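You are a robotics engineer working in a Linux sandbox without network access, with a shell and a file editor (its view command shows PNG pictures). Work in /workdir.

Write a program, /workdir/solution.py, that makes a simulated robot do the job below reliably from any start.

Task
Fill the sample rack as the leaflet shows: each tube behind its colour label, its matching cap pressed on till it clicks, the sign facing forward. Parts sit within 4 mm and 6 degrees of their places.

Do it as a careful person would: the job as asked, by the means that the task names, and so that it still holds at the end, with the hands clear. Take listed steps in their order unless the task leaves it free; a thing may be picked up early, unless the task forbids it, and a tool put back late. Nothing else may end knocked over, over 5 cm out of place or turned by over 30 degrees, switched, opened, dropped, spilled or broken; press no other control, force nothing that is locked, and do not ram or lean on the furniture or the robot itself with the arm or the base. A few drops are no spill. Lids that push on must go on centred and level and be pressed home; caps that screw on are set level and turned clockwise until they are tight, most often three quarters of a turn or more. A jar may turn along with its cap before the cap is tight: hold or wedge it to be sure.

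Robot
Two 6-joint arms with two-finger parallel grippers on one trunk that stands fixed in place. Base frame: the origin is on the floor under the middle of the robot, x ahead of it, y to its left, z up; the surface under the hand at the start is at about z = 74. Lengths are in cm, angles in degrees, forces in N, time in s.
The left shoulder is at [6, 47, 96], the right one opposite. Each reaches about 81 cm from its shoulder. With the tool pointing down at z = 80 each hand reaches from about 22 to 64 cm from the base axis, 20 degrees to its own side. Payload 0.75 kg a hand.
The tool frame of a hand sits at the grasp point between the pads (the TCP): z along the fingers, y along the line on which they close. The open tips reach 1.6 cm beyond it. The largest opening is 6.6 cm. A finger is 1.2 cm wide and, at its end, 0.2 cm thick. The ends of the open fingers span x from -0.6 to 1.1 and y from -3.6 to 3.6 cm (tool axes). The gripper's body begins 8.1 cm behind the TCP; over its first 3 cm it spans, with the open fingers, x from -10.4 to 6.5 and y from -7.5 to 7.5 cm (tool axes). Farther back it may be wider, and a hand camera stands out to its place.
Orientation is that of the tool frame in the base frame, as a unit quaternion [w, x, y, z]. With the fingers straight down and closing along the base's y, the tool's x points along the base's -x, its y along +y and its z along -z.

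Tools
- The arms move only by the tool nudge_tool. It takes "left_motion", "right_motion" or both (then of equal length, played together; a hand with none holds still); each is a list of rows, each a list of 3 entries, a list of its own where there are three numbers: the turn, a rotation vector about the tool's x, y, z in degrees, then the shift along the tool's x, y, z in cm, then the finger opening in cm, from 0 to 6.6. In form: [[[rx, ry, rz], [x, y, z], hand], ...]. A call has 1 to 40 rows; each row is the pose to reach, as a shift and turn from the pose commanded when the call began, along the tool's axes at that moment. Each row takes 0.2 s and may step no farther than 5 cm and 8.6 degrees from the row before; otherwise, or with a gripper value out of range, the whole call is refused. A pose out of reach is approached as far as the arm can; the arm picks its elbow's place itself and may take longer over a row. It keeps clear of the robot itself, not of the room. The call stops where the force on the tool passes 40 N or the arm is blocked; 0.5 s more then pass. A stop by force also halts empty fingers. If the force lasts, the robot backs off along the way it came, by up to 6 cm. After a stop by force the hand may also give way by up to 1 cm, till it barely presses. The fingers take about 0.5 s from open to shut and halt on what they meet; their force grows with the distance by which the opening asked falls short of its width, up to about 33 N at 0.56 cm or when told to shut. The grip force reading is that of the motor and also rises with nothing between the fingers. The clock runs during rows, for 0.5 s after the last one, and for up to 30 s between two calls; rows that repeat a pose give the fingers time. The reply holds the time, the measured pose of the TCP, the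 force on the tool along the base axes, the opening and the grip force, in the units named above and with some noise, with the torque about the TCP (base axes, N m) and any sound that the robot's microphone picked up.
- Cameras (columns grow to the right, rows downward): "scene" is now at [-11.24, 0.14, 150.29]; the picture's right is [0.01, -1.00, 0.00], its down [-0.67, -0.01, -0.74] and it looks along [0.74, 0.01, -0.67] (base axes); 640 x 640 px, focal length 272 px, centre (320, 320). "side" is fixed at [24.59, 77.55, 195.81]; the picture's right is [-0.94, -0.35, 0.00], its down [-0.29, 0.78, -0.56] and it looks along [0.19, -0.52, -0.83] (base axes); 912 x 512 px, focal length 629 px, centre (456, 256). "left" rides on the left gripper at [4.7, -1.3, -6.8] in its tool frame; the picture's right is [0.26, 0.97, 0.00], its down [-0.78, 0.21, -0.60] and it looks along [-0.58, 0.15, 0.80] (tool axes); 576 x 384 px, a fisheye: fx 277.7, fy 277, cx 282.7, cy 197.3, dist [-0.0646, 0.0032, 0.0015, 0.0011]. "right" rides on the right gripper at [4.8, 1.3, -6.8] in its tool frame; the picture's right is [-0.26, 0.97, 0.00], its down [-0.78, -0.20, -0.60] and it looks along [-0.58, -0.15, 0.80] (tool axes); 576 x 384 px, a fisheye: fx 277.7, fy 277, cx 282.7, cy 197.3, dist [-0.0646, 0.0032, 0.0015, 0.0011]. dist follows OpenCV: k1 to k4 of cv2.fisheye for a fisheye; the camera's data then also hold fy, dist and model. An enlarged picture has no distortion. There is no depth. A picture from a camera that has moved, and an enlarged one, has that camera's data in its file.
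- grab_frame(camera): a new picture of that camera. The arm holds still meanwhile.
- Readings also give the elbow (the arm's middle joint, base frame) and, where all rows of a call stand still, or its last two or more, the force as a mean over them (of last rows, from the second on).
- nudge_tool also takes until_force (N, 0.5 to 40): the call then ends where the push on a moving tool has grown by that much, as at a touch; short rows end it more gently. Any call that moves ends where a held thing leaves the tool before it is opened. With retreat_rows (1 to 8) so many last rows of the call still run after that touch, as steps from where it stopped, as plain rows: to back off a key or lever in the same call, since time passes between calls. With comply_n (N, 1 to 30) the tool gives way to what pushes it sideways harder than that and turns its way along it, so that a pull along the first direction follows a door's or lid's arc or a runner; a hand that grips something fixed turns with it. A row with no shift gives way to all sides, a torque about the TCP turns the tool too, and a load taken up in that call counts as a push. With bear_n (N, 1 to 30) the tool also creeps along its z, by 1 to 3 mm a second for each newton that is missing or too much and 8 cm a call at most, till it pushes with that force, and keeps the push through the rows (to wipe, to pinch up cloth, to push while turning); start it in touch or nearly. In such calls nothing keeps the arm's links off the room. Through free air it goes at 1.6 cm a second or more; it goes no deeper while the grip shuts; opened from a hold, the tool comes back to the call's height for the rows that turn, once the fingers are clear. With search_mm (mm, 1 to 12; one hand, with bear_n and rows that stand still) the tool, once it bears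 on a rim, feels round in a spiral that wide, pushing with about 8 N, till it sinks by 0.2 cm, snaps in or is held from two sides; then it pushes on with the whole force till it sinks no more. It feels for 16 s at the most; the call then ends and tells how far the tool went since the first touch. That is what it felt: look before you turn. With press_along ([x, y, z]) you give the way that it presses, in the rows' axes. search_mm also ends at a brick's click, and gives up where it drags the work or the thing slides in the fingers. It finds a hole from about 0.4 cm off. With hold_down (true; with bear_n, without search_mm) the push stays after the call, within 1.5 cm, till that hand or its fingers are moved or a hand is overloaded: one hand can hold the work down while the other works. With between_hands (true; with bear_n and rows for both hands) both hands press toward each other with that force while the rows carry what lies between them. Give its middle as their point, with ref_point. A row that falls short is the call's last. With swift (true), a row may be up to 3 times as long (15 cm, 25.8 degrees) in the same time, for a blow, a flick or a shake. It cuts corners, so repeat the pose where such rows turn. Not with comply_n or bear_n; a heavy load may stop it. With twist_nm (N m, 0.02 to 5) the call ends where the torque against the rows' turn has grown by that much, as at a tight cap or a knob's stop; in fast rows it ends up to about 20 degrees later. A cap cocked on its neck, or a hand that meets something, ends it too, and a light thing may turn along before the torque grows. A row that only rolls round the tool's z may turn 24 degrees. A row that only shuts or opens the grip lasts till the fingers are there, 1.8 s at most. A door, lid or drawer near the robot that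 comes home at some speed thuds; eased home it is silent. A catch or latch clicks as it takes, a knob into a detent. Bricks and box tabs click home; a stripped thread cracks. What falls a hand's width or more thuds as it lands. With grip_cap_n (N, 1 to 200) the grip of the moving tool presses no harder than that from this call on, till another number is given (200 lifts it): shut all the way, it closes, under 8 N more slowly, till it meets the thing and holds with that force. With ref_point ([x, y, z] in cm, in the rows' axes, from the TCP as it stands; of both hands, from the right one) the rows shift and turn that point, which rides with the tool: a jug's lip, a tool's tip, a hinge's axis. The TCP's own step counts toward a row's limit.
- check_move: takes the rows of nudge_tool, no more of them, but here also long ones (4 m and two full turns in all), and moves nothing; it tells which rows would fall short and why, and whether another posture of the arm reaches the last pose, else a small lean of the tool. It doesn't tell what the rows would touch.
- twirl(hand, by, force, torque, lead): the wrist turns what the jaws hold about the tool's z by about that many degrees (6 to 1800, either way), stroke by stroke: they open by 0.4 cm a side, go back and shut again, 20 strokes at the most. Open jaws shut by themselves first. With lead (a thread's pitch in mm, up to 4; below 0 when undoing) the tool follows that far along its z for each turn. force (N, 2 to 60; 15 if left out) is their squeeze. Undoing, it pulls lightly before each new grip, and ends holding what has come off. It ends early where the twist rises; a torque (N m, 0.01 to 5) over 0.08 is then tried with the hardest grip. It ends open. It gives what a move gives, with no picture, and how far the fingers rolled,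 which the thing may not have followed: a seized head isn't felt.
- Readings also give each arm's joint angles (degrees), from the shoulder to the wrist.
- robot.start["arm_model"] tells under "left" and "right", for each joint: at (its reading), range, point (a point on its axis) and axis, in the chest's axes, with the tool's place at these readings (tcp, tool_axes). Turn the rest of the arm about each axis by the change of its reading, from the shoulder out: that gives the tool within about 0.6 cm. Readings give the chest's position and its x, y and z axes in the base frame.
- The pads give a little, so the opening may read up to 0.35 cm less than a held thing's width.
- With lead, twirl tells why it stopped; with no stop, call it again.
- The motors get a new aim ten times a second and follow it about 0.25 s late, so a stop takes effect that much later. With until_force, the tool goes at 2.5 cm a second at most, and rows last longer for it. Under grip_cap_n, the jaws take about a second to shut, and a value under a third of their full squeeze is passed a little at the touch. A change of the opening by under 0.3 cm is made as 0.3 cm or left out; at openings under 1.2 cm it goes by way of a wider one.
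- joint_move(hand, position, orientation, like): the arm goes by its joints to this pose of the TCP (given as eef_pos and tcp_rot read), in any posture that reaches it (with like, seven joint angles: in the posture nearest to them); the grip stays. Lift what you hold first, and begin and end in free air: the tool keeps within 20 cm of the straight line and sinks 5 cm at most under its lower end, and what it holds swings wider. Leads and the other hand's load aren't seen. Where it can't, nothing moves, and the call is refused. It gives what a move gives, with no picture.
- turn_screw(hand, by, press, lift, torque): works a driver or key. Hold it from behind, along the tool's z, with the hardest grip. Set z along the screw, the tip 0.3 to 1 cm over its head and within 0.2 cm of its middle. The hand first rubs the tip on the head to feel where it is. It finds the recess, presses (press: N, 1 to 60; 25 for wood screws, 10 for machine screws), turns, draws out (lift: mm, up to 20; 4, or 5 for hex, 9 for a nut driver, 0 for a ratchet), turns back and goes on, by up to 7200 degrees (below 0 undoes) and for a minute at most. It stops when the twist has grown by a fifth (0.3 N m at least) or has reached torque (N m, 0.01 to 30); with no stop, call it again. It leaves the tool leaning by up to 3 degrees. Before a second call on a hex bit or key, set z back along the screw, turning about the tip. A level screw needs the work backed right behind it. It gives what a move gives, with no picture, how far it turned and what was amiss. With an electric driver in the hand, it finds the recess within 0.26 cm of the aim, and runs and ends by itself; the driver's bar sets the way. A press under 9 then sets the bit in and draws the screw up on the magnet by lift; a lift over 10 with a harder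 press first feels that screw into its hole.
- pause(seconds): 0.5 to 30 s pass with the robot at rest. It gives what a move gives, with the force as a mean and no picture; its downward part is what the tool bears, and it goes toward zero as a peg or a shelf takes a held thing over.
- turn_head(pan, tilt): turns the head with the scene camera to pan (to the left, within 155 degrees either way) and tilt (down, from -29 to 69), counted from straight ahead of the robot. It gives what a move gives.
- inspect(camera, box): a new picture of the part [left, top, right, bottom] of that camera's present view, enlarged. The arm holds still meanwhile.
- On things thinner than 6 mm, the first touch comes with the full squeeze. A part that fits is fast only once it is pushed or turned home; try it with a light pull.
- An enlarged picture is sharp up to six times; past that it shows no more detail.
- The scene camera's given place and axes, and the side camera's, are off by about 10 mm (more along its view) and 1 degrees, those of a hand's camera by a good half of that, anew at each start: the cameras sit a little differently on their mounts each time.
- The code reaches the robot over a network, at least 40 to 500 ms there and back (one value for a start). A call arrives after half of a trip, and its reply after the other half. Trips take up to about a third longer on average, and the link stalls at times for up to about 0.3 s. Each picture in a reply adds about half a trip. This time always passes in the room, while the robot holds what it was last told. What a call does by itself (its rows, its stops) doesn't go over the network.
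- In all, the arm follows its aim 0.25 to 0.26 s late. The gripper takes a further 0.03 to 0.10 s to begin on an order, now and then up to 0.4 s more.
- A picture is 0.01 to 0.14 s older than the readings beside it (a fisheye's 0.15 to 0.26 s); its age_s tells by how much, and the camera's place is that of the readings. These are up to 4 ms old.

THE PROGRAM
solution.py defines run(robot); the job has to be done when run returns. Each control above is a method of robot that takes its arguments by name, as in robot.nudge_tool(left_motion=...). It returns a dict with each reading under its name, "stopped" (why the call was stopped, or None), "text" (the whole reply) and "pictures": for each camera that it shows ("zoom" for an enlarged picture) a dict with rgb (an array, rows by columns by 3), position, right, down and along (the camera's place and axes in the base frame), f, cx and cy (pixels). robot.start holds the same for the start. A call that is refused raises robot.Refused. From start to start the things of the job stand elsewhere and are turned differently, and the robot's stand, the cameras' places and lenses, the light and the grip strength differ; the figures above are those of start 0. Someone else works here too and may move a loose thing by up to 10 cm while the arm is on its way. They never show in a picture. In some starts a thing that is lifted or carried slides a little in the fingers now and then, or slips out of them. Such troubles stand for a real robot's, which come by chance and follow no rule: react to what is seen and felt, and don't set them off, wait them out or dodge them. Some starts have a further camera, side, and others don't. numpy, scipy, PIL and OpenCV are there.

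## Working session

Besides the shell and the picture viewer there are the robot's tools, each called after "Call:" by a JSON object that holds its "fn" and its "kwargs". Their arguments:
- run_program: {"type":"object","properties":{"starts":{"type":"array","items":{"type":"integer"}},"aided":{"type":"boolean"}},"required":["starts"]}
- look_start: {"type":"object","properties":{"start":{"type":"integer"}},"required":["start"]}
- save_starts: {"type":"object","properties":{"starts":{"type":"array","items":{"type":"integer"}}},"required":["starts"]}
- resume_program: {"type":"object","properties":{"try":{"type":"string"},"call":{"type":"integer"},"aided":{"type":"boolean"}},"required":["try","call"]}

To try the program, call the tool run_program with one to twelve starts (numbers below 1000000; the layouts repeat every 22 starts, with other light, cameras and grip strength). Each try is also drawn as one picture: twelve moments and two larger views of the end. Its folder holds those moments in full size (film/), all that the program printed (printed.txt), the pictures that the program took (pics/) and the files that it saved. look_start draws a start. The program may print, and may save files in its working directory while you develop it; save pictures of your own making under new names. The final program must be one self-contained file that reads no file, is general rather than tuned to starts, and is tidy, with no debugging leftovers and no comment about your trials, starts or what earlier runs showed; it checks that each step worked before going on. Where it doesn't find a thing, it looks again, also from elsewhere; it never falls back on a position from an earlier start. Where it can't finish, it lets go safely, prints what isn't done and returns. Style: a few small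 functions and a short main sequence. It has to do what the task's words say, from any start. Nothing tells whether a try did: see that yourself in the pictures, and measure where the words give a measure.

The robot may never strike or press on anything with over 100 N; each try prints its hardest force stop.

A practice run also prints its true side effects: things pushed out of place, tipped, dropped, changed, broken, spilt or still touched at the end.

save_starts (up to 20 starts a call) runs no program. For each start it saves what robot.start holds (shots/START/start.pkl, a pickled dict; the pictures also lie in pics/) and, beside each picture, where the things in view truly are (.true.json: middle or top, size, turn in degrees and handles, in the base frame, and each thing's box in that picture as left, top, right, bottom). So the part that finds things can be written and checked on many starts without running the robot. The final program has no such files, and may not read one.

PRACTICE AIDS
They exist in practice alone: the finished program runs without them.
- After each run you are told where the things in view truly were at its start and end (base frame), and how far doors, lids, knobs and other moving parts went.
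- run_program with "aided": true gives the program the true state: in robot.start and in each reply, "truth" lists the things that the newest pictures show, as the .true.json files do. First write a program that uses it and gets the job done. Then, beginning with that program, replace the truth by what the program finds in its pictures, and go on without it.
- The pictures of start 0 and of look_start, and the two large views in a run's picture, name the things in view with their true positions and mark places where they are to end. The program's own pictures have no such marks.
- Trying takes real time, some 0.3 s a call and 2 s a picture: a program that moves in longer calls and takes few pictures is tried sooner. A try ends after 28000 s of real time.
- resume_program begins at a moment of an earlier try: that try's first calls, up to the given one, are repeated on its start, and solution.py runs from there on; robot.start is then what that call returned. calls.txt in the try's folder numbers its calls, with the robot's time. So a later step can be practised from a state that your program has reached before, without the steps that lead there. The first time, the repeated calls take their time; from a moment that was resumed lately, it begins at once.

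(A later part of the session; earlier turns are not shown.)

```bash
cd /workdir && wc -l src/* && cat src/a_geometry.py src/b_arm.py src/c_things.py
```

```text
   76 src/a_geometry.py
  167 src/b_arm.py
  122 src/c_things.py
  150 src/d_view.py
  113 src/e_cameras.py
   46 src/f_find.py
  177 src/g_bench.py
   58 src/h_plan.py
  167 src/i_parts.py
  138 src/j_rack.py
  149 src/k_sign.py
   90 src/z_main.py
 1453 total
import itertools

import cv2
import numpy as np
from scipy.optimize import least_squares, linear_sum_assignment
from scipy.spatial.transform import Rotation

X, Y, Z = np.eye(3)


# ---------------------------------------------------------------- frames

def turn(axis, degrees):
    return cv2.Rodrigues(np.radians(degrees) * np.asarray(axis, float))[0]


def frame(rotation=np.eye(3), position=(0, 0, 0)):
    pose = np.eye(4)
    pose[:3, :3], pose[:3, 3] = rotation, position
    return pose


def shift(vector):
    return frame(position=vector)


def inverse(pose):
    return frame(pose[:3, :3].T, -pose[:3, :3].T @ pose[:3, 3])


def apply(pose, points):
    return np.asarray(points) @ pose[:3, :3].T + pose[:3, 3]


def twist(vector):
    """The pose for a rotation vector (degrees) followed by a shift (cm)."""
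    return frame(turn(vector[:3], 1), vector[3:6])


def untwist(pose):
    return np.r_[Rotation.from_matrix(pose[:3, :3]).as_rotvec(degrees=True), pose[:3, 3]]


def norm(vectors):
    return np.linalg.norm(vectors, axis=-1)


def unit(vectors):
    return vectors / (norm(vectors)[..., None] + 1e-12)


def wrap(degrees):
    return (degrees + 180) % 360 - 180


def bearing(vector):
    return np.degrees(np.arctan2(vector[1], vector[0]))


def angle(a, b):
    return np.degrees(np.arccos(np.clip(unit(a) @ unit(b), -1, 1)))


def swing(a, b):
    """The shortest rotation that takes direction a to direction b."""
    return turn(unit(np.cross(a, b)), angle(a, b))


def between(start, end, share):
    step = untwist(inverse(start) @ end)
    return start @ twist(step * share)


def leaning(azimuth, tilt):
    """Tool axes with the fingers leaning from straight down toward an azimuth."""
    return turn(Z, azimuth) @ turn(Y, 180 - tilt)


# ---------------------------------------------------------------- arms

UPPER_ARM, FOREARM, HAND, ELBOW_BEND, LONGEST = 30.58, 30.0, 19.97, 11.22, 60.0
JOINT_LOW = np.array([-170, -98, 20, -165, 5, -168])
JOINT_HIGH = np.array([170, 68.5, 165, 165, 120, 168])
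JOINT_PLAY = np.array([[-0.1, -0.6, -0.7, -0.1, -0.3, -0.1], [0.1, 0.55, -0.1, 0.1, 0.1, 0.1]])
SHOULDER_LOAD = np.outer([-0.044, -0.016], [0, 1, 0, 0, 0, 0])


class Mishap(Exception):
    """A step went wrong."""


class Arm:
    """One arm. Poses are true ones: the joint readings plus the calibrated offsets."""

    def __init__(self, robot, side):
        self.robot, self.side = robot, side
        self.sign = 1 if side == "left" else -1
        self.shoulder = np.array([6, 47.0 * self.sign, 96])
        self.offset = np.zeros(6)
        self.play, self.snapped, self.adrift = JOINT_PLAY.copy(), False, True
        self.read(robot.start)
        self.aim, self.opening = self.joints.copy(), 6.6

    def forward(self, q):
        base = turn(Z, -self.sign * q[0])
        fore = base @ turn(Y, q[1] + q[2])
        tool = fore @ turn(Z, -self.sign * q[3]) @ turn(Y, q[4]) @ turn(Z, -self.sign * q[5])
        elbow = self.shoulder + UPPER_ARM * (base @ turn(Y, q[1] + ELBOW_BEND))[:, 2]
        return frame(tool, elbow + FOREARM * fore[:, 2] + HAND * tool[:, 2])

    def solve(self, pose):
        """Joint angles for a pose, with the elbow up and the wrist bent down."""
        wrist = pose[:3, 3] - HAND * pose[:3, 2] - self.shoulder
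        span, azimuth = norm(wrist), bearing(wrist)
        cosines = [(UPPER_ARM ** 2 + span ** 2 - FOREARM ** 2) / (2 * UPPER_ARM * span),
                   (span ** 2 - UPPER_ARM ** 2 - FOREARM ** 2) / (2 * UPPER_ARM * FOREARM)]
        lift, bend = np.degrees(np.arccos(np.clip(cosines, -1, 1)))
        upper = angle(wrist, Z) - lift
        rest = (turn(Z, azimuth) @ turn(Y, upper + bend)).T @ pose[:3, :3]
        return np.array([-self.sign * azimuth, upper - ELBOW_BEND, bend + ELBOW_BEND,
                         -self.sign * bearing(rest[:, 2]), angle(rest[:, 2], Z),
                         -self.sign * bearing(rest[2] * [-1, 1, 0])])

    def margin(self, pose):
        """Degrees between the joints at a pose and their limits; negative where out of reach."""
        q = self.solve(pose)
        return min((q - JOINT_LOW).min(), (JOINT_HIGH - q).min())

    def drawn_in(self, pose):
        """A pose shifted toward the shoulder as far as needed to be in reach."""
        wrist = pose[:3, 3] - HAND * pose[:3, 2] - self.shoulder
        excess = norm(wrist[:2]) - np.sqrt(max(LONGEST ** 2 - wrist[2] ** 2, 0))
        return shift(-max(excess, 0) * unit(wrist * (X + Y))) @ pose

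    def read(self, reply):
        self.joints = np.delete(reply[self.side + "_joint angles"], 2)
        self.width = reply[self.side + "_gripper_width"]
        self.snapped |= "snap" in reply["text"]
        self.reply = reply

    @property
    def pose(self):
        return self.forward(self.joints + self.offset)

    def slack(self, q):
        """How far the command lies from each joint as it creeps down (row 0) or up (row 1)."""
        reach = UPPER_ARM * np.sin(np.radians(q[1] + ELBOW_BEND)) + FOREARM * np.sin(np.radians(q[1] + q[2]))
        return self.play + reach * SHOULDER_LOAD

    def lead(self, path):
        """Joint commands along a path of true angles, and the way each joint turns last."""
        aims, last, way = [], self.joints, np.zeros(6)
        for q in np.array(path) - self.offset:
            way = np.where(abs(q - last) > 0.08, np.sign(q - last), way)
            ahead = np.choose(way > 0, self.slack(q))
            aims += [np.where(way == 0, self.aim, angles + ahead) for angles in ([q] if aims else [last, q])]
            last = np.where(abs(q - last) > 0.08, q, last)
        return aims, way

    def follow(self, path, free=True):
        """Follows a path of true joint angles; in free air it also learns the joints' play."""
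        aims, way = self.lead(path)
        self.send(aims + aims[-1:])
        if free and self.reply["stopped"]:
            raise Mishap(f"the {self.side} arm {self.reply['stopped']}")
        surplus = self.aim - self.joints - self.slack(self.joints)
        self.adrift |= free and abs(surplus).max() > 2
        if free and not self.adrift:
            self.play += 0.5 * np.clip(surplus, -1, 1) * [way < 0, way > 0]
            self.play = np.clip(self.play, JOINT_PLAY - 0.7, JOINT_PLAY + 0.7)
            self.play += np.maximum(self.play[0] - self.play[1], 0) * [way > 0, way < 0] * [[-1], [1]]
        return self.reply

    def rows(self, aims):
        origin = inverse(self.forward(self.aim))
        steps = [untwist(origin @ self.forward(q)) for q in aims]
        return [[step[:3].tolist(), step[3:].tolist(), float(self.opening)] for step in steps]

    def send(self, aims, **options):
        """Plays joint commands, cut into rows and calls of allowed length."""
        fine = []
        for start, end in zip([self.aim] + list(aims), aims):
            for count in itertools.count(1):
                piece = np.linspace(start, end, count + 1)
                poses = [self.forward(q) for q in piece]
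                steps = np.array([untwist(inverse(a) @ b) for a, b in zip(poses, poses[1:])])
                if norm(steps[:, :3]).max() < 7.5 and norm(steps[:, 3:]).max() < 4.5:
                    break
            fine += list(piece[1:])
        for first in range(0, len(fine), 40):
            part = fine[first:first + 40]
            self.read(self.robot.nudge_tool(**{self.side + "_motion": self.rows(part)}, **options))
            self.aim = part[-1]
            if self.reply["stopped"]:
                self.aim, self.adrift = self.joints + self.slack(self.joints).mean(0), True
                break
        return self.reply

    def line(self, goal, step=3.0):
        start = self.pose
        change = untwist(inverse(start) @ goal)
        count = int(max(norm(change[:3]) / 2, norm(change[3:])) / step) + 1
        return [self.solve(between(start, goal, (i + 1) / count)) for i in range(count)]

    def move(self, goal, step=3.0, free=True):
        return self.follow(self.line(goal, step), free)

    def travel(self, goal):
        return self.follow([self.solve(goal)])

    def anchor(self):
        """Makes the commanded pose known again by commanding the present one outright."""
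        self.aim = self.joints + self.slack(self.joints).mean(0)
        pose = self.forward(self.aim)
        x, y, z, w = Rotation.from_matrix(pose[:3, :3]).as_quat()
        self.read(self.robot.joint_move(hand=self.side, position=pose[:3, 3].tolist(),
                                        orientation=[w, x, y, z], like=np.insert(self.aim, 2, 0).tolist()))
        self.adrift = False

    def settle(self, goal, point=(0, 0, 0), within=0.12, tries=5):
        """Brings a point that rides with the tool to where it lies at the goal pose."""
        for _ in range(tries):
            miss = apply(goal, point) - apply(self.pose, point)
            if norm(miss * [1, 1, 0.4]) < within and angle(goal[:3, 2], self.pose[:3, 2]) < 0.8:
                return True
            self.move(goal)
        return False

    def softness(self):
        """How much farther than at short reach the command must lie beyond a touch to press as hard."""
        return max(norm((self.pose[:3, 3] - self.shoulder)[:2]) / 42, 1) ** 2

    def push(self, goal, rows=2):
        """Against a load: adds to the command what the tool still lacks of a goal."""
        aim = self.aim + self.solve(goal) - self.offset - self.joints
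        return self.send([*np.linspace(self.aim, aim, rows + 1)[1:], aim])

    def relax(self):
        return self.send([self.joints + self.slack(self.joints).mean(0)] * 2)

    def grip(self, opening, **options):
        self.opening = opening
        return self.send([self.aim] * 3, **options)


# ---------------------------------------------------------------- the things and their outlines

TABLE = 74.0
COLOURS = ["green", "pink", "orange", "purple", "black", "red", "blue", "yellow"]
ORANGE, BLACK, BLUE = (COLOURS.index(name) for name in ("orange", "black", "blue"))
WOOD, DARK, LIGHT, BARE, VIVID_ORANGE = len(COLOURS) + np.arange(5)

# The rack's frame: x to the right, y to the back, z up from the table. Back row first.
RACK_PROFILE = np.array([(0, -7.3, 0), (0, -7.3, 3.6), (0, -1.3, 3.6), (0, -1.3, 6.8),
                         (0, 5.4, 6.8), (0, 5.4, 11.8), (0, 7.3, 11.8), (0, 7.3, 0)])
RACK_BLOCKS = np.array([[(-15, y, 0), (15, 7.3, z)] for _, y, z in RACK_PROFILE[1:6:2]])
HOLES = np.array([(x + 6.5 * i, y, z) for x, y, z in ((-8.125, 1.9, 6.8), (-11.375, -4.5, 3.6)) for i in range(4)])
LABELS = np.array([(x, -1.3, 5.4) if z > 5 else (x, -7.3, 2.2) for x, _, z in HOLES])
HOLE_RADIUS = 1.39
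FINGER_CORNERS = np.array([(-0.08, 0, 1.5), (-1.68, 0.45, -3), (0.89, 0.19, 1.51), (1.52, 1.49, -1.5)])
SHAPES = {"tube": [(0.15, 9.0, 1.15)], "cap": [(0, 1.35, 1.6), (1.35, 1.9, 1.15)]}
SEAT_HEIGHTS, SEAT_DEPTHS = {"tube": -2.6, "cap": 5.8}, {"tube": 2.6, "cap": 1.1}
SLOT, SLOT_HALF, SLOT_DEPTH = np.array([0, 6.35, 11.8]), np.array([10.15, 0.35, 0]), 1.8


def edge(start, end, inward, layer, count=None):
    """Rows of a point, its edge's direction, the way inward, and the picture layer that is high there."""
    start, end = np.array(start, float), np.array(end, float)
    count = count or int(norm(end - start) / 0.6) + 1
    points = start + np.outer((np.arange(count) + 0.5) / count, end - start)
    return np.c_[points, np.tile(np.r_[unit(end - start), unit(np.array(inward)), layer], (count, 1))]


def arc(centre, radius, layer, first=0, last=360, count=28):
    angles = np.radians(first + (np.arange(count) + 0.5) / count * (last - first))
    outward = np.c_[np.cos(angles), np.sin(angles), 0 * angles]
    return np.c_[centre + radius * outward, np.cross(Z, outward), -outward, np.full(count, layer)]


def rectangle(centre, across, up, layer):
    return np.vstack([edge(centre + a - b, centre + a + b, -a, layer)
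                      for a, b in ((across, up), (-across, up), (up, across), (-up, across))])


def crosses(blocks, starts, ends):
    """Which straight lines pass through any of these boxes."""
    limits = (blocks[:, :, None] + [[[0.03]], [[-0.03]]] - starts) / (ends - starts + 1e-9)
    return (limits.min(1).max(2).clip(0) < limits.max(1).min(2).clip(None, 1)).any(0)


def rack_outline(eye):
    faces, rims, marks = [-Y, Z, -Y, Z, -Y, Z, Y], [], []
    for i, (start, end) in enumerate(zip(RACK_PROFILE, RACK_PROFILE[1:])):
        sides = [(start + 15 * side, end + 15 * side, side) for side in (X, -X)]
        for a, b, other in sides + [(end - 15 * X, end + 15 * X, faces[(i + 1) % 7])] * (i in (0, 2, 4, 5)):
            if (eye - a) @ faces[i] * ((eye - a) @ other) < 0:
                rims.append(edge(a, b, -faces[i] - other, WOOD))
    rims = np.vstack(rims)
    outside = rims[:, :3] - 0.15 * rims[:, 6:9]
    rims = rims[~crosses(RACK_BLOCKS, outside, 2 * outside - eye)]
    for hole, label in zip(HOLES, LABELS):
        marks += [arc(hole, HOLE_RADIUS, DARK)] * int(angle(eye - hole, Z) < 78)
        marks += [rectangle(label, 1.83 * X, 1.2 * Z, LIGHT)] * int(angle(eye - label, -Y) < 78)
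    edges = np.vstack([rims, rectangle(SLOT, SLOT_HALF * X, SLOT_HALF * Y, DARK)] + marks)
    return edges[~crosses(RACK_BLOCKS, edges[:, :3], eye)]


def finger_outline(opening):
    low, inner_root, high, outer_root = FINGER_CORNERS + opening / 2 * Y
    edges = np.vstack([edge(low, inner_root, X + Y, DARK, 24), edge(high, outer_root, -X - Y, DARK, 20),
                       edge(low + X, low, Y - Z, DARK, 4)])
    return np.vstack([edges, edges * [1, -1, 1, 1, -1, 1, 1, -1, 1, 1]])


def sign_outline(eye):
    """The blue band along the top of the printed face."""
    return rectangle(np.array([0, -0.25, 7.42]), 10 * X, 2.08 * Z, BLUE)


def lattice(block, step):
    """Points that fill a box."""
    axes = [np.linspace(low, high, int(np.ceil((high - low) / step)) + 1) for low, high in np.transpose(block)]
    return np.stack(np.meshgrid(*axes), -1).reshape(-1, 3)


class Thing:
    """Boxes in a frame that sits in the middle of the thing's underside, each grown sideways by a radius."""

    def __init__(self, name, blocks, radius=0.0):
        self.name, self.blocks, self.radius = name, np.array(blocks, float), radius
        self.pose, self.done = None, False

    def hull(self, step=99):
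        grown = self.blocks + np.outer([-1, 1], X + Y) * self.radius
        return np.vstack([lattice(block, step) for block in grown])

    def distance(self, points):
        local = apply(inverse(self.pose), points)
        outside = np.maximum(self.blocks[:, None, 0] - local, local - self.blocks[:, None, 1])
        return np.maximum(norm(outside[..., :2].clip(0)) - self.radius, outside[..., 2]).min(0)


class Part(Thing):
    """A tube or a cap; its seat is where it belongs in the rack's frame."""

    def __init__(self, colour, kind):
        self.layer, self.kind, self.seat = COLOURS.index(colour), kind, None
        radius, self.height = (1.35, 9.5) if kind == "tube" else (1.6, 1.9)
        super().__init__(f"{colour} {kind}", [[(0, 0, 0), (0, 0, self.height)]], radius)

    def outline(self, eye):
        """The silhouette of its coloured cylinders."""
        pieces = []
        for low, high, radius in SHAPES[self.kind]:
            pieces += [arc(z * Z, radius, self.layer) for z in (low, high)]
            aside = np.degrees(np.arccos(min(radius / (norm(eye[:2]) + 1e-6), 1)))
            for outward in (turn(Z, bearing(eye) + way * aside) @ X for way in (-1, 1)):
                pieces.append(edge(radius * outward + low * Z, radius * outward + high * Z, -outward, self.layer))
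        edges = np.vstack(pieces)
        rays = edges[:, :3] - eye
        nearest, free = -rays[:, :2] @ eye[:2] / (norm(rays[:, :2]) ** 2 + 1e-9), True
        for low, high, radius in SHAPES[self.kind]:
            shares = np.sort((np.array([[low], [high]]) - eye[2]) / (rays[:, 2] + 1e-9), 0)
            free &= norm(eye[:2] + np.clip(nearest, *shares)[:, None] * rays[:, :2]) > radius - 0.005
        return edges[free]
```

```bash
cd /workdir && cat src/d_view.py src/e_cameras.py
```

```text
# ---------------------------------------------------------------- pictures

TABLE_GRID = np.array([(x, y, TABLE) for x in np.arange(24, 72, 1.5) for y in np.arange(-48, 49, 1.5)])
HUES = [(120, 25, 0.3), (-24, 14, 0.33), (19, 8, 0.6), (-86, 18, 0.28),
        (0, 1, 1), (0, 6.5, 0.5), (-134, 14, 0.42), (50, 10, 0.6)]
CONTRASTS = np.array([[0.2, -0.4, -1], [-0.5, -0.35, -0.15], [0, 0.4, 0.6]])


def ramp(values, low, high):
    return np.clip((values - low) / (high - low), 0, 1)


def picture_layers(rgb):
    """For a picture balanced on the table: each colour's share, three contrasts, bare table, orange unlike wood."""
    hue, saturation, value = cv2.split(cv2.cvtColor(rgb, cv2.COLOR_RGB2HSV))
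    layers = [ramp(abs(wrap(hue - middle)), 1.4 * width, width) * ramp(saturation, 0, full)
              for middle, width, full in HUES]
    layers[ORANGE] *= ramp(hue - 8 * value, 20, 16)
    layers[BLACK] = ramp(value, 0.75, 0.2) * ramp(saturation, 0.26, 0.16)
    contrasts = np.float32(rgb @ CONTRASTS.T) / (blur(rgb.mean(2), 3)[..., None] + 0.06)
    bare = ramp(value, 0.55, 0.7) * ramp(saturation, 0.13, 0.08)
    return [*layers, *cv2.split(contrasts), bare, layers[ORANGE] * ramp(saturation * value, 0.15, 0.7)]


def camera_pose(picture):
    axes = np.array([picture["right"], picture["down"], picture["along"]]).T
    return frame(Rotation.from_matrix(axes).as_matrix(), picture["position"])


def blur(image, sigma):
    return cv2.GaussianBlur(image, (0, 0), sigma)


def sample(image, pixels):
    flat = np.float32(pixels).reshape(-1, 2)
    padded = np.resize(flat, (len(flat) // 512 + 1, 512, 2))
    values = cv2.remap(image, padded, None, cv2.INTER_LINEAR, borderMode=cv2.BORDER_REPLICATE)
    return values.reshape(-1, *image.shape[2:])[:len(flat)].reshape(pixels.shape[:-1] + image.shape[2:])


class View:
    """An enlarged picture, its camera's true pose, and the hand that stands in it, if any."""

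    def __init__(self, picture, pose, white=None, hand=None, opening=0):
        self.pose, self.hand, self.opening = pose, hand, opening
        self.focal, self.centre = picture["f"], np.array([picture["cx"], picture["cy"]]) - 0.5
        self.size = np.array(picture["rgb"].shape[1::-1])
        rgb = blur(np.float32(picture["rgb"]), 0.7)
        self.white = self.table_colour(rgb) if white is None else white
        self.rgb = rgb / self.white
        self.layers = picture_layers(self.rgb)

    def table_colour(self, rgb):
        colours = sample(rgb, self.pixels(TABLE_GRID[self.sees(TABLE_GRID)]))
        ranked = colours[np.argsort(colours.min(1))]
        return np.median(ranked[int(0.5 * len(ranked)):int(0.85 * len(ranked))], 0)

    @property
    def eye(self):
        return self.pose[:3, 3]

    def pixels(self, points):
        local = apply(inverse(self.pose), points)
        return local[..., :2] / np.maximum(local[..., 2:], 1e-3) * self.focal + self.centre

    def sees(self, points, border=2):
        """Which points lie in the picture and not behind a finger."""
        pixels = self.pixels(points)
        seen = ((pixels > border) & (pixels < self.size - 1 - border)).all(-1)
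        if self.hand is not None:
            eye = apply(inverse(self.hand), self.eye)
            ray = apply(inverse(self.hand), points) - eye
            for x, tip in ((1.3, 1.0), (0.9, 1.9), (-0.4, 1.8), (-0.9, -0.5)):
                share = (x - eye[0]) / np.minimum(ray[..., 0], -1e-6)
                y, z = eye[1] + share * ray[..., 1], eye[2] + share * ray[..., 2]
                seen &= (share > 1) | (z > tip) | (abs(y) < self.opening / 2 - 0.15)
        return seen

    def trace(self, outline, pose, border):
        """The visible edges of an outline at a pose, with their pixels and inward normals."""
        edges = outline(apply(inverse(pose), self.eye))
        edges = edges[self.sees(apply(pose, edges[:, :3]), border)]
        pixels, ahead, inside = (self.pixels(apply(pose, edges[:, :3] + 0.01 * step))
                                 for step in (0, edges[:, 3:6], edges[:, 6:9]))
        normals = unit(ahead - pixels)[:, ::-1] * [-1, 1]
        return edges, pixels, normals * np.sign((normals * (inside - pixels)).sum(1))[:, None]

    def profiles(self, edges, pixels, normals, steps):
        """Each edge's layer along its normal."""
        spots = pixels[:, None] + steps[:, None] * normals[:, None]
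        values = np.zeros(spots.shape[:2])
        for layer in set(edges[:, 9]):
            rows, image = edges[:, 9] == layer, self.layers[int(layer)]
            values[rows] = np.mean([sample(image, spots[rows] + aside * normals[rows, None, ::-1] * [-1, 1])
                                    for aside in (-1, 0, 1)], 0)
        return values

    def match(self, outline, pose, pivot, reach, grain):
        """For each edge point: how many grains off the picture's edge lies, how clear it is, how a twist moves it."""
        edges, pixels, normals = self.trace(outline, pose, grain * (reach + 2))
        steps = np.arange(-reach - 1.5, reach + 1.6, 0.5)
        values = self.profiles(edges, pixels, grain * normals, steps)
        rise, steps = values[:, 4:] - values[:, :-4], steps[2:-2]
        best = np.argmax(np.minimum(rise, 0.6 + 0.2 * rise) * (1 - 0.3 * (steps / reach) ** 2), 1)
        best = best.clip(1, len(steps) - 2)
        before, peak, after = (rise[np.arange(len(rise)), best + i] for i in (-1, 0, 1))
        offsets = steps[best] + np.clip((before - after) / np.minimum(before - 2 * peak + after, -1e-6), -1, 1) / 4
        points = apply(inverse(pivot) @ pose, edges[:, :3])
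        slopes = [((self.pixels(apply(pivot @ twist(1e-3 * way), points)) - pixels) * normals).sum(1) * 1e3
                  for way in np.eye(6)]
        return np.c_[offsets, np.clip(peak / 0.3 - 0.3, 0, 1), np.transpose(slopes) / grain]


def fit(views, outline, guess, spread, pivot=np.eye(4), reaches=(10, 6, 4, 3, 2, 2), grain=1):
    """Moves a pose till its outline lies on the pictures' edges; `spread` is how far it may twist about `pivot`.

    Gives the pose, the share of the outline that was found, and the twist's information matrix.
    """
    prior, total = np.diag(1 / (np.array(spread, float) + 1e-4) ** 2), np.zeros(6)
    for reach in reaches:
        place = guess @ pivot @ twist(total)
        found = np.vstack([view.match(outline, place @ inverse(pivot), place, reach, grain) for view in views])
        offsets, clear, slopes, step = found[:, 0], found[:, 1], found[:, 2:], np.zeros(6)
        for width in np.maximum(reach / np.arange(2, 7), 0.5):
            weights = clear / (1 + ((offsets - slopes @ step) / width) ** 2) ** 2
            information = slopes.T @ (slopes * weights[:, None])
            step = np.linalg.solve(information + prior, slopes.T @ (weights * offsets) - prior @ total)
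        total = untwist(twist(total) @ twist(step))
    support = np.sum((clear > 0.3) & (abs(offsets - slopes @ step) < reach / 2)) / max(len(found), 20)
    return guess @ pivot @ twist(total) @ inverse(pivot), support, information


def align(view, outline, guess, pivot, ranges, sigma):
    """Among a grid of twists about `pivot`, the best score of an outline on the picture's edges, and its pose."""
    edges, _, normals = view.trace(outline, guess, -20)
    twists = np.stack(np.meshgrid(*ranges), -1).reshape(-1, 6).astype(float)
    rotations = Rotation.from_rotvec(twists[:, :3], degrees=True).as_matrix()
    points = apply(inverse(pivot), edges[:, :3]) @ rotations.transpose(0, 2, 1) + twists[:, None, 3:]
    pixels, scores = view.pixels(apply(guess @ pivot, points)), np.zeros(len(twists))
    for layer in set(edges[:, 9]):
        rows, image = edges[:, 9] == layer, blur(view.layers[int(layer)], sigma)
        inner, outer = (sample(image, pixels[:, rows] + way * normals[rows]) for way in (sigma, -sigma))
        scores += np.clip(inner - outer, -0.15, 0.4).sum(1)
    return scores.max(), guess @ pivot @ twist(twists[scores.argmax()]) @ inverse(pivot)


def span(limit, step):
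    return step * np.arange(-round(limit / step), round(limit / step) + 1)


# ---------------------------------------------------------------- cameras and their calibration

WIDE, CLOSE, FINGERS = [90, 0, 490, 240], [150, 20, 430, 300], [90, 40, 490, 380]
HAND_BLOCKS = [[(-10.4, -7.5, -11), (6.5, 7.5, -8.1)], [(-4.5, -4.5, -24), (4.5, 4.5, -13)]]
OFFSET_SPREAD = np.array([1.5, 0.3, 0.3, 3, 2, 2.5])
SIGHTING_NOISE = np.array([0.1, 0.1, 0.1, 0.05, 0.05, 0.05])


class Hand(Arm):
    """An arm with its camera."""

    def __init__(self, robot, side):
        super().__init__(robot, side)
        self.mount = self.nominal_mount = inverse(self.pose) @ camera_pose(robot.start["pictures"][side])
        self.white, self.sightings = None, []
        self.load, self.hold, self.first_hold = None, None, None
        camera = self.mount[:3, 3] + np.outer([-1.7, 1.7], X + Y + Z)
        self.body = np.vstack([lattice(block, 2.2) for block in HAND_BLOCKS + [camera]])

    def points(self, opening):
        """The hand's bulk in the tool frame."""
        depths = np.arange(0, 9.1, 0.75)
        finger = np.array([(x, opening / 2 + y, 1.5 - s) for s in depths for y in (0, 0.2 + 0.44 * s)
                           for x in np.linspace(-0.08 - 0.36 * s, 0.89 + 0.21 * s, 3)])
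        return np.vstack([self.body, finger, finger * [1, -1, 1]])

    def look(self, box=WIDE):
        picture = self.robot.inspect(camera=self.side, box=box)["pictures"]["zoom"]
        self.joints = self.solve(camera_pose(picture) @ inverse(self.nominal_mount))
        view = View(picture, self.pose @ self.mount, self.white, self.pose, self.width)
        self.white = view.white
        return view

    def find_mount(self):
        """Finds the camera's true place on the hand from the outline of the fingers."""
        for y, tilt in ((33, -20), (22, -12), (42, -5)):
            self.travel(frame(leaning(0, tilt), [30, self.sign * y, 100]))
            view = self.look(FINGERS)
            view.hand, edges = None, finger_outline(self.width)
            ranges = [0, 0, 0, span(1, 0.1), span(1.2, 0.1), span(2.1, 0.15)]
            guess = align(view, lambda eye: edges, self.pose, np.eye(4), ranges, 2)[1]
            tool, support, _ = fit([view], lambda eye: edges, guess, np.ones(6))
            if support > 0.85:
                self.mount = inverse(tool) @ view.pose
                return
        raise Mishap(f"the {self.side} camera does not show the fingers clearly")

    def viewpoints(self, target, count):
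        """Poses above the table that look at a target from postures as unlike as possible."""
        poses = []
        for x, y, z, aside in itertools.product((26, 34, 42, 50), (0, 12, 24, 36), (95, 104), (-25, 0, 25)):
            place = np.array([x, self.sign * y, z])
            sight = target - place
            pose = frame(leaning(bearing(sight), min(angle(sight, -Z) - 12, 42)) @ turn(Z, aside), place)
            if self.margin(pose) > 5 and 20 < norm(sight) < 42 and abs(self.solve(pose)[3:]).max() < 100:
                poses.append(pose)
        joints, chosen = np.array([self.solve(pose) for pose in poses]), [0]
        while len(chosen) < count:
            chosen.append(norm((joints[:, None] - joints[chosen]) / joints.std(0)).min(1).argmax())
        return [poses[i] for i in sorted(chosen, key=lambda i: joints[i, 0])]

    def sight(self, rack, station):
        """Looks at the rack and notes its pose in the camera beside the joint readings."""
        view = self.look()
        ranges = [span(7, 0.7), span(7, 0.7), span(6, 1.5), 0, 0, 0]
        guess = align(view, rack_outline, rack, inverse(rack) @ view.pose, ranges, 1.5)[1]
        pose, support, information = fit([view], rack_outline, guess, [5, 5, 5, 3, 3, 3], reaches=(12, 8, 5, 3, 2, 2))
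        if support > 0.7:
            scatter = np.linalg.cholesky(np.linalg.inv(information) + np.diag(SIGHTING_NOISE ** 2))
            self.sightings.append((station, self.joints, inverse(view.pose) @ pose, np.linalg.inv(scatter)))
        return view, self.joints


def calibrate(hands, stations):
    """Sets the joint offsets that make all sightings agree, and gives the rack's pose at each station."""
    def racks(x):
        return [rack @ twist(np.r_[0, 0, change, 0]) for rack, change in zip(stations, x[12:].reshape(-1, 3))]

    def errors(x):
        poses, offsets = racks(x), x[:12].reshape(2, 6)
        return np.concatenate([(offsets / OFFSET_SPREAD).ravel(), x[12:] / 10] + [
            weight @ untwist(inverse(hand.forward(joints + offset) @ hand.mount @ seen) @ poses[station])
            for hand, offset in zip(hands, offsets) for station, joints, seen, weight in hand.sightings])

    best = least_squares(errors, np.zeros(12 + 3 * len(stations)), loss="soft_l1", ftol=1e-5).x
    hands[0].offset, hands[1].offset = best[:12].reshape(2, 6)
    return racks(best)


class Head:
    """The scene camera."""

    def __init__(self, robot):
        self.robot, self.correction, self.white = robot, np.eye(4), None
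        robot.turn_head(pan=0, tilt=48)
        self.whole = robot.grab_frame(camera="scene")["pictures"]["scene"]

    def look(self, target, radius):
        local = apply(inverse(self.correction @ camera_pose(self.whole)), target)
        middle = local[:2] / local[2] * self.whole["f"] + [self.whole["cx"], self.whole["cy"]]
        half = radius / local[2] * self.whole["f"]
        box = np.clip(np.r_[middle - half, middle + half], 0, len(self.whole["rgb"])).astype(int).tolist()
        picture = self.robot.inspect(camera="scene", box=box)["pictures"]["zoom"]
        view = View(picture, self.correction @ camera_pose(picture), self.white)
        self.white = view.white
        return view

    def adjust(self, view, seen, rack):
        """Corrects the camera's pose from a view that shows the rack near `seen`, while it truly stands at `rack`."""
        seen = fit([view], rack_outline, seen, [1, 1, 1, 1, 1, 1.5], inverse(seen) @ view.pose)[0]
        self.correction = rack @ inverse(seen) @ self.correction
```

```bash
cd /workdir && cat src/f_find.py src/g_bench.py
```

```text
# ---------------------------------------------------------------- finding things

ON_TABLE = [0, 0, 10, 3, 3, 0]


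def search_table(view, outline, centre, extent, yaws):
    """The pose on the table, around a centre, at which an outline is best found, and the share found."""
    scale = view.focal / norm(view.eye - centre)
    ranges = [0, 0, 0, span(extent[0], 1.2), span(extent[1], 1.2), 0]
    found = [align(view, outline, frame(turn(Z, yaw), centre), frame(turn(Z, -yaw)), ranges, 0.6 * scale)
             for yaw in yaws]
    reaches = (int(1.5 * scale), int(scale), 5, 3, 2, 2)
    fits = [fit([view], outline, pose, [0.7, 0.7, 10, 3, 3, 0], reaches=reaches)[:2]
            for _, pose in sorted(found, key=lambda pair: -pair[0])[:3]]
    pose, support = max(fits, key=lambda pair: pair[1])
    return frame(turn(Z, bearing(pose[:3, 0])), pose[:3, 3]), support


def probes(view, part, middles, axis):
    """Pixels inside and just outside a part's silhouette, were it at each of these places; -9 where unseen."""
    rays = unit(middles - view.eye)
    aside = unit(np.cross(axis, rays))
    upward, end = np.cross(rays, aside), part.radius * abs(rays @ axis)[:, None]
    inside = [(0.4 * i * part.radius, j, 0) for i in (-1, 1) for j in (-0.7, -0.35, 0, 0.35, 0.7)]
    outside = [(i * (part.radius + 0.7), j, 0) for i in (-1, 1) for j in (-0.5, 0, 0.5)] + [(0, -1, -0.7), (0, 1, 0.7)]
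    points = np.array([middles + i * aside + j * part.height / 2 * axis + (j * end + beyond) * upward
                       for i, j, beyond in inside + outside])
    return np.where(view.sees(points)[..., None], view.pixels(points), -9)


def blot(view, image, points):
    """Blanks what some points span in a view."""
    if apply(inverse(view.pose), points)[:, 2].min() > 1:
        cv2.fillConvexPoly(image, cv2.convexHull(np.int32(view.pixels(points).clip(-5000, 5000))), 0)


def evidence(view, part, pixels, others):
    """How well the probes show the part's colour inside only; `others` are point sets that hide or mimic it."""
    colour = cv2.morphologyEx(ramp(view.layers[part.layer], 0.25, 0.65), cv2.MORPH_CLOSE, np.ones((5, 5)))
    for points in others:
        blot(view, colour, points)
    seen, shown = pixels[..., 0] > 0, sample(colour, pixels)
    inside = ((shown[:10] - sample(view.layers[BARE] * (1 - colour), pixels[:10])) * seen[:10]).mean(0)
    return inside - 1.5 * (shown[10:] * seen[10:]).mean(0)


# ---------------------------------------------------------------- the bench

SPOTS = np.array([(x, y, TABLE) for x in np.arange(20, 78, 0.7) for y in np.arange(-62, 62.1, 0.7)])
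LOOKOUTS = [(36, 36), (36, 14), (52, 32), (28, 50), (44, 4)]


class Bench:
    """The robot, what it knows of the things on the table, and its ways of looking again."""

    def __init__(self, robot):
        self.robot, self.hands, self.head = robot, [Hand(robot, "left"), Hand(robot, "right")], Head(robot)
        self.rack = Thing("rack", RACK_BLOCKS)
        self.sign = Thing("sign", [[(-10, -0.25, 0), (10, 0.25, 9.5)]])
        self.foot = Thing("sign's foot", [[(-5, -2, -0.5), (5, 2, 1.5)]])
        self.tubes, self.caps = ([Part(colour, kind) for colour in COLOURS] for kind in SHAPES)
        self.stations, self.views, self.keep_free = [], [], np.empty((0, 3))

    def things(self, *without):
        """The things whose place is known and that no hand holds."""
        absent = [*without, *(hand.load for hand in self.hands)]
        return [thing for thing in [self.rack, self.sign, self.foot, *self.tubes, *self.caps]
                if thing.pose is not None and thing not in absent]

    def loose(self, parts):
        return [part for part in parts if not part.done and all(part is not hand.load for hand in self.hands)]

    def set_rack(self, pose):
        for thing in self.things():
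            if thing.done:
                thing.pose = pose @ inverse(self.rack.pose) @ thing.pose
        self.rack.pose = pose

    def rack_edges(self, eye):
        """The rack's outline without what the other things hide of it."""
        edges, local = rack_outline(eye), inverse(self.rack.pose)
        placed = [(thing.pose, thing) for thing in self.things(self.rack)]
        placed += [(hand.pose @ hand.hold, hand.load) for hand in self.hands if hand.load]
        corners = np.reshape([apply(local @ pose, thing.hull()) for pose, thing in placed], (-1, 8, 3))
        return edges[~crosses(np.stack([corners.min(1), corners.max(1)], 1), edges[:, :3], eye)]

    def rack_from(self, view, least=0.4):
        """The rack's pose as a close view shows it, which makes up for the error of that camera's pose."""
        pose, support, _ = fit([view], self.rack_edges, self.rack.pose, [0.5, 0.5, 2, 1, 1, 0.3],
                               reaches=(16, 10, 6, 4, 3, 2))
        trace('rack', pose, support)
        if support < least:
            raise Mishap("the rack is not where it was")
        return pose

    def raised(self, hand, pose):
        """A pose lifted till the hand and its load clear everything on the table."""
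        points = hand.points(hand.opening)
        if hand.load:
            points = np.vstack([points, apply(hand.hold, hand.load.hull())])
        top = max([TABLE + 12] + [apply(thing.pose, thing.hull())[:, 2].max() for thing in self.things()])
        return hand.drawn_in(shift(max(top + 2.5 - apply(pose, points)[:, 2].min(), 0) * Z) @ pose)

    def rise(self, hand):
        above = self.raised(hand, hand.pose)
        if above[2, 3] > hand.pose[2, 3] + 0.5:
            heights = np.linspace(0, above[2, 3] - hand.pose[2, 3], 7)[1:]
            hand.follow([hand.solve(hand.drawn_in(shift(height * Z) @ hand.pose)) for height in heights])
        if hand.adrift:
            hand.anchor()

    def go_above(self, hand, pose):
        self.rise(hand)
        hand.travel(self.raised(hand, pose))

    def park(self, *hands):
        for hand in hands or self.hands:
            home = frame(leaning(0, 0), [28, 47 * hand.sign, 106])
            if norm(hand.pose[:3, 3] - home[:3, 3]) > 3:
                self.go_above(hand, home)

    def overviews(self):
        """Views of the table from the head, then from more and more places of the hands."""
        self.park()
        for y in (0, 32, -32):
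            yield self.head.look(np.array([47, y, 77]), 34)
        for (x, y), hand in itertools.product(LOOKOUTS, self.hands):
            place = np.array([x, hand.sign * y, 102])
            self.go_above(hand, frame(leaning(bearing(place - hand.shoulder), 20), place))
            view = hand.look(FINGERS)
            self.park()
            yield view

    def find_rack(self, view):
        pose, support = (None, 0) if self.rack.pose is None else fit([view], self.rack_edges, self.rack.pose, ON_TABLE)[:2]
        if support < 0.5:
            pose, support = search_table(view, rack_outline, np.array([48, 0, TABLE]), (22, 24), range(0, 360, 8))
        if support > 0.45:
            self.set_rack(pose)
        return support > 0.45

    def find_sign(self, view):
        pose, support = (None, 0) if self.sign.pose is None else fit([view], sign_outline, self.sign.pose, ON_TABLE)[:2]
        if support < 0.5:
            centre = np.array([60, 0, TABLE + 0.5])
            pose, support = search_table(view, sign_outline, centre, (24, 58), range(-170, -9, 8))
        if support > 0.5:
            self.sign.pose = self.foot.pose = pose
        return support > 0.5

    def find_parts(self, views):
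        """Places every loose part where these views show it, or where it was if they can't tell."""
        for parts in filter(None, (self.loose(self.tubes), self.loose(self.caps))):
            pixels = [probes(view, parts[0], SPOTS + parts[0].height / 2 * Z, Z) for view in views]
            for part in parts:
                alike = [apply(thing.pose, thing.hull()) for thing in self.things(part)
                         if thing in (self.rack, self.foot, self.tubes[part.layer])]
                score = sum(evidence(view, part, spots, alike) for view, spots in zip(views, pixels))
                if part.pose is not None:
                    score += 0.5 * np.exp(-(norm(SPOTS - part.pose[:3, 3]) / 1.5) ** 2)
                part.pose = shift(SPOTS[score.argmax()]) if score.max() > 0.4 else None

    def in_place(self, part, view):
        """Whether a view shows a part at its seat in the rack, which then counts as done."""
        def outline(eye):
            edges = part.outline(eye)
            edges[:, 9] = VIVID_ORANGE if part.layer == ORANGE else part.layer
            return edges[~crosses(RACK_BLOCKS - part.seat, edges[:, :3], eye)]

        seat = self.rack.pose @ shift(part.seat)
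        pose, support, _ = fit([view], outline, seat, [0, 0, 0, 0.3, 0.3, 0.3], reaches=(5, 3, 2, 2), grain=2)
        trace('seated', part, pose, support, seat)
        part.done = support > 0.55 and norm((pose - seat)[:3, 3]) < 0.7
        part.pose = seat if part.done else None
        return part.done

    def survey(self):
        """Looks till the rack, the sign and all loose parts are found."""
        self.views, rack, sign = [], False, self.sign.done or any(hand.load is self.sign for hand in self.hands)
        for view in self.overviews():
            self.views.append(view)
            rack = rack or self.find_rack(view)
            sign = sign or len(self.views) > 1 and self.find_sign(view)
            for part in self.loose(self.tubes + self.caps):
                if rack and part.pose is None and part.seat is not None:
                    self.in_place(part, view)
            if rack and sign and len(self.views) > 2:
                self.find_parts(self.views[1:])
                if all(part.pose is not None for part in self.tubes + self.caps):
                    return
        missing = [part.name for part in self.tubes + self.caps if part.pose is None]
        raise Mishap("could not find the " + ("rack" if not rack else "sign" if not sign else ", ".join(missing)))

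    def calibrate(self, count):
        """Sets the arms' joint offsets and the head camera's pose from views of the rack where it stands."""
        if not any(self.find_rack(view) for view in self.overviews()):
            raise Mishap("could not find the rack")
        rack, station = self.rack.pose, len(self.stations)
        self.stations.append(rack)
        for hand in self.hands:
            for pose in hand.viewpoints(rack[:3, 3] + 5 * Z, count):
                self.go_above(hand, pose)
                hand.sight(rack, station)
            self.park()
        self.stations = calibrate(self.hands, self.stations)
        self.head.adjust(self.head.look(rack[:3, 3] + 5 * Z, 24), rack, self.stations[-1])
        self.set_rack(self.stations[-1])

    def read_labels(self):
        """Gives each tube and cap its seat behind the label of its colour."""
        swatches = apply(self.rack.pose, LABELS[:, None] + lattice([(-0.8, 0, 0.3), (0.8, 0, 0.7)], 0.4))
        shares = np.zeros((len(COLOURS), len(HOLES)))
        for view in self.overviews():
            shown = [(sample(layer, view.pixels(swatches)) * view.sees(swatches)).mean(1) for layer in view.layers]
            shares = np.maximum(shares, shown[:len(COLOURS)])
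            colours, holes = linear_sum_assignment(-shares)
            if shares[colours, holes].min() > 0.4:
                for part in self.tubes + self.caps:
                    part.seat = HOLES[holes[part.layer]] + SEAT_HEIGHTS[part.kind] * Z
                return
        raise Mishap("could not read the rack's labels")
```

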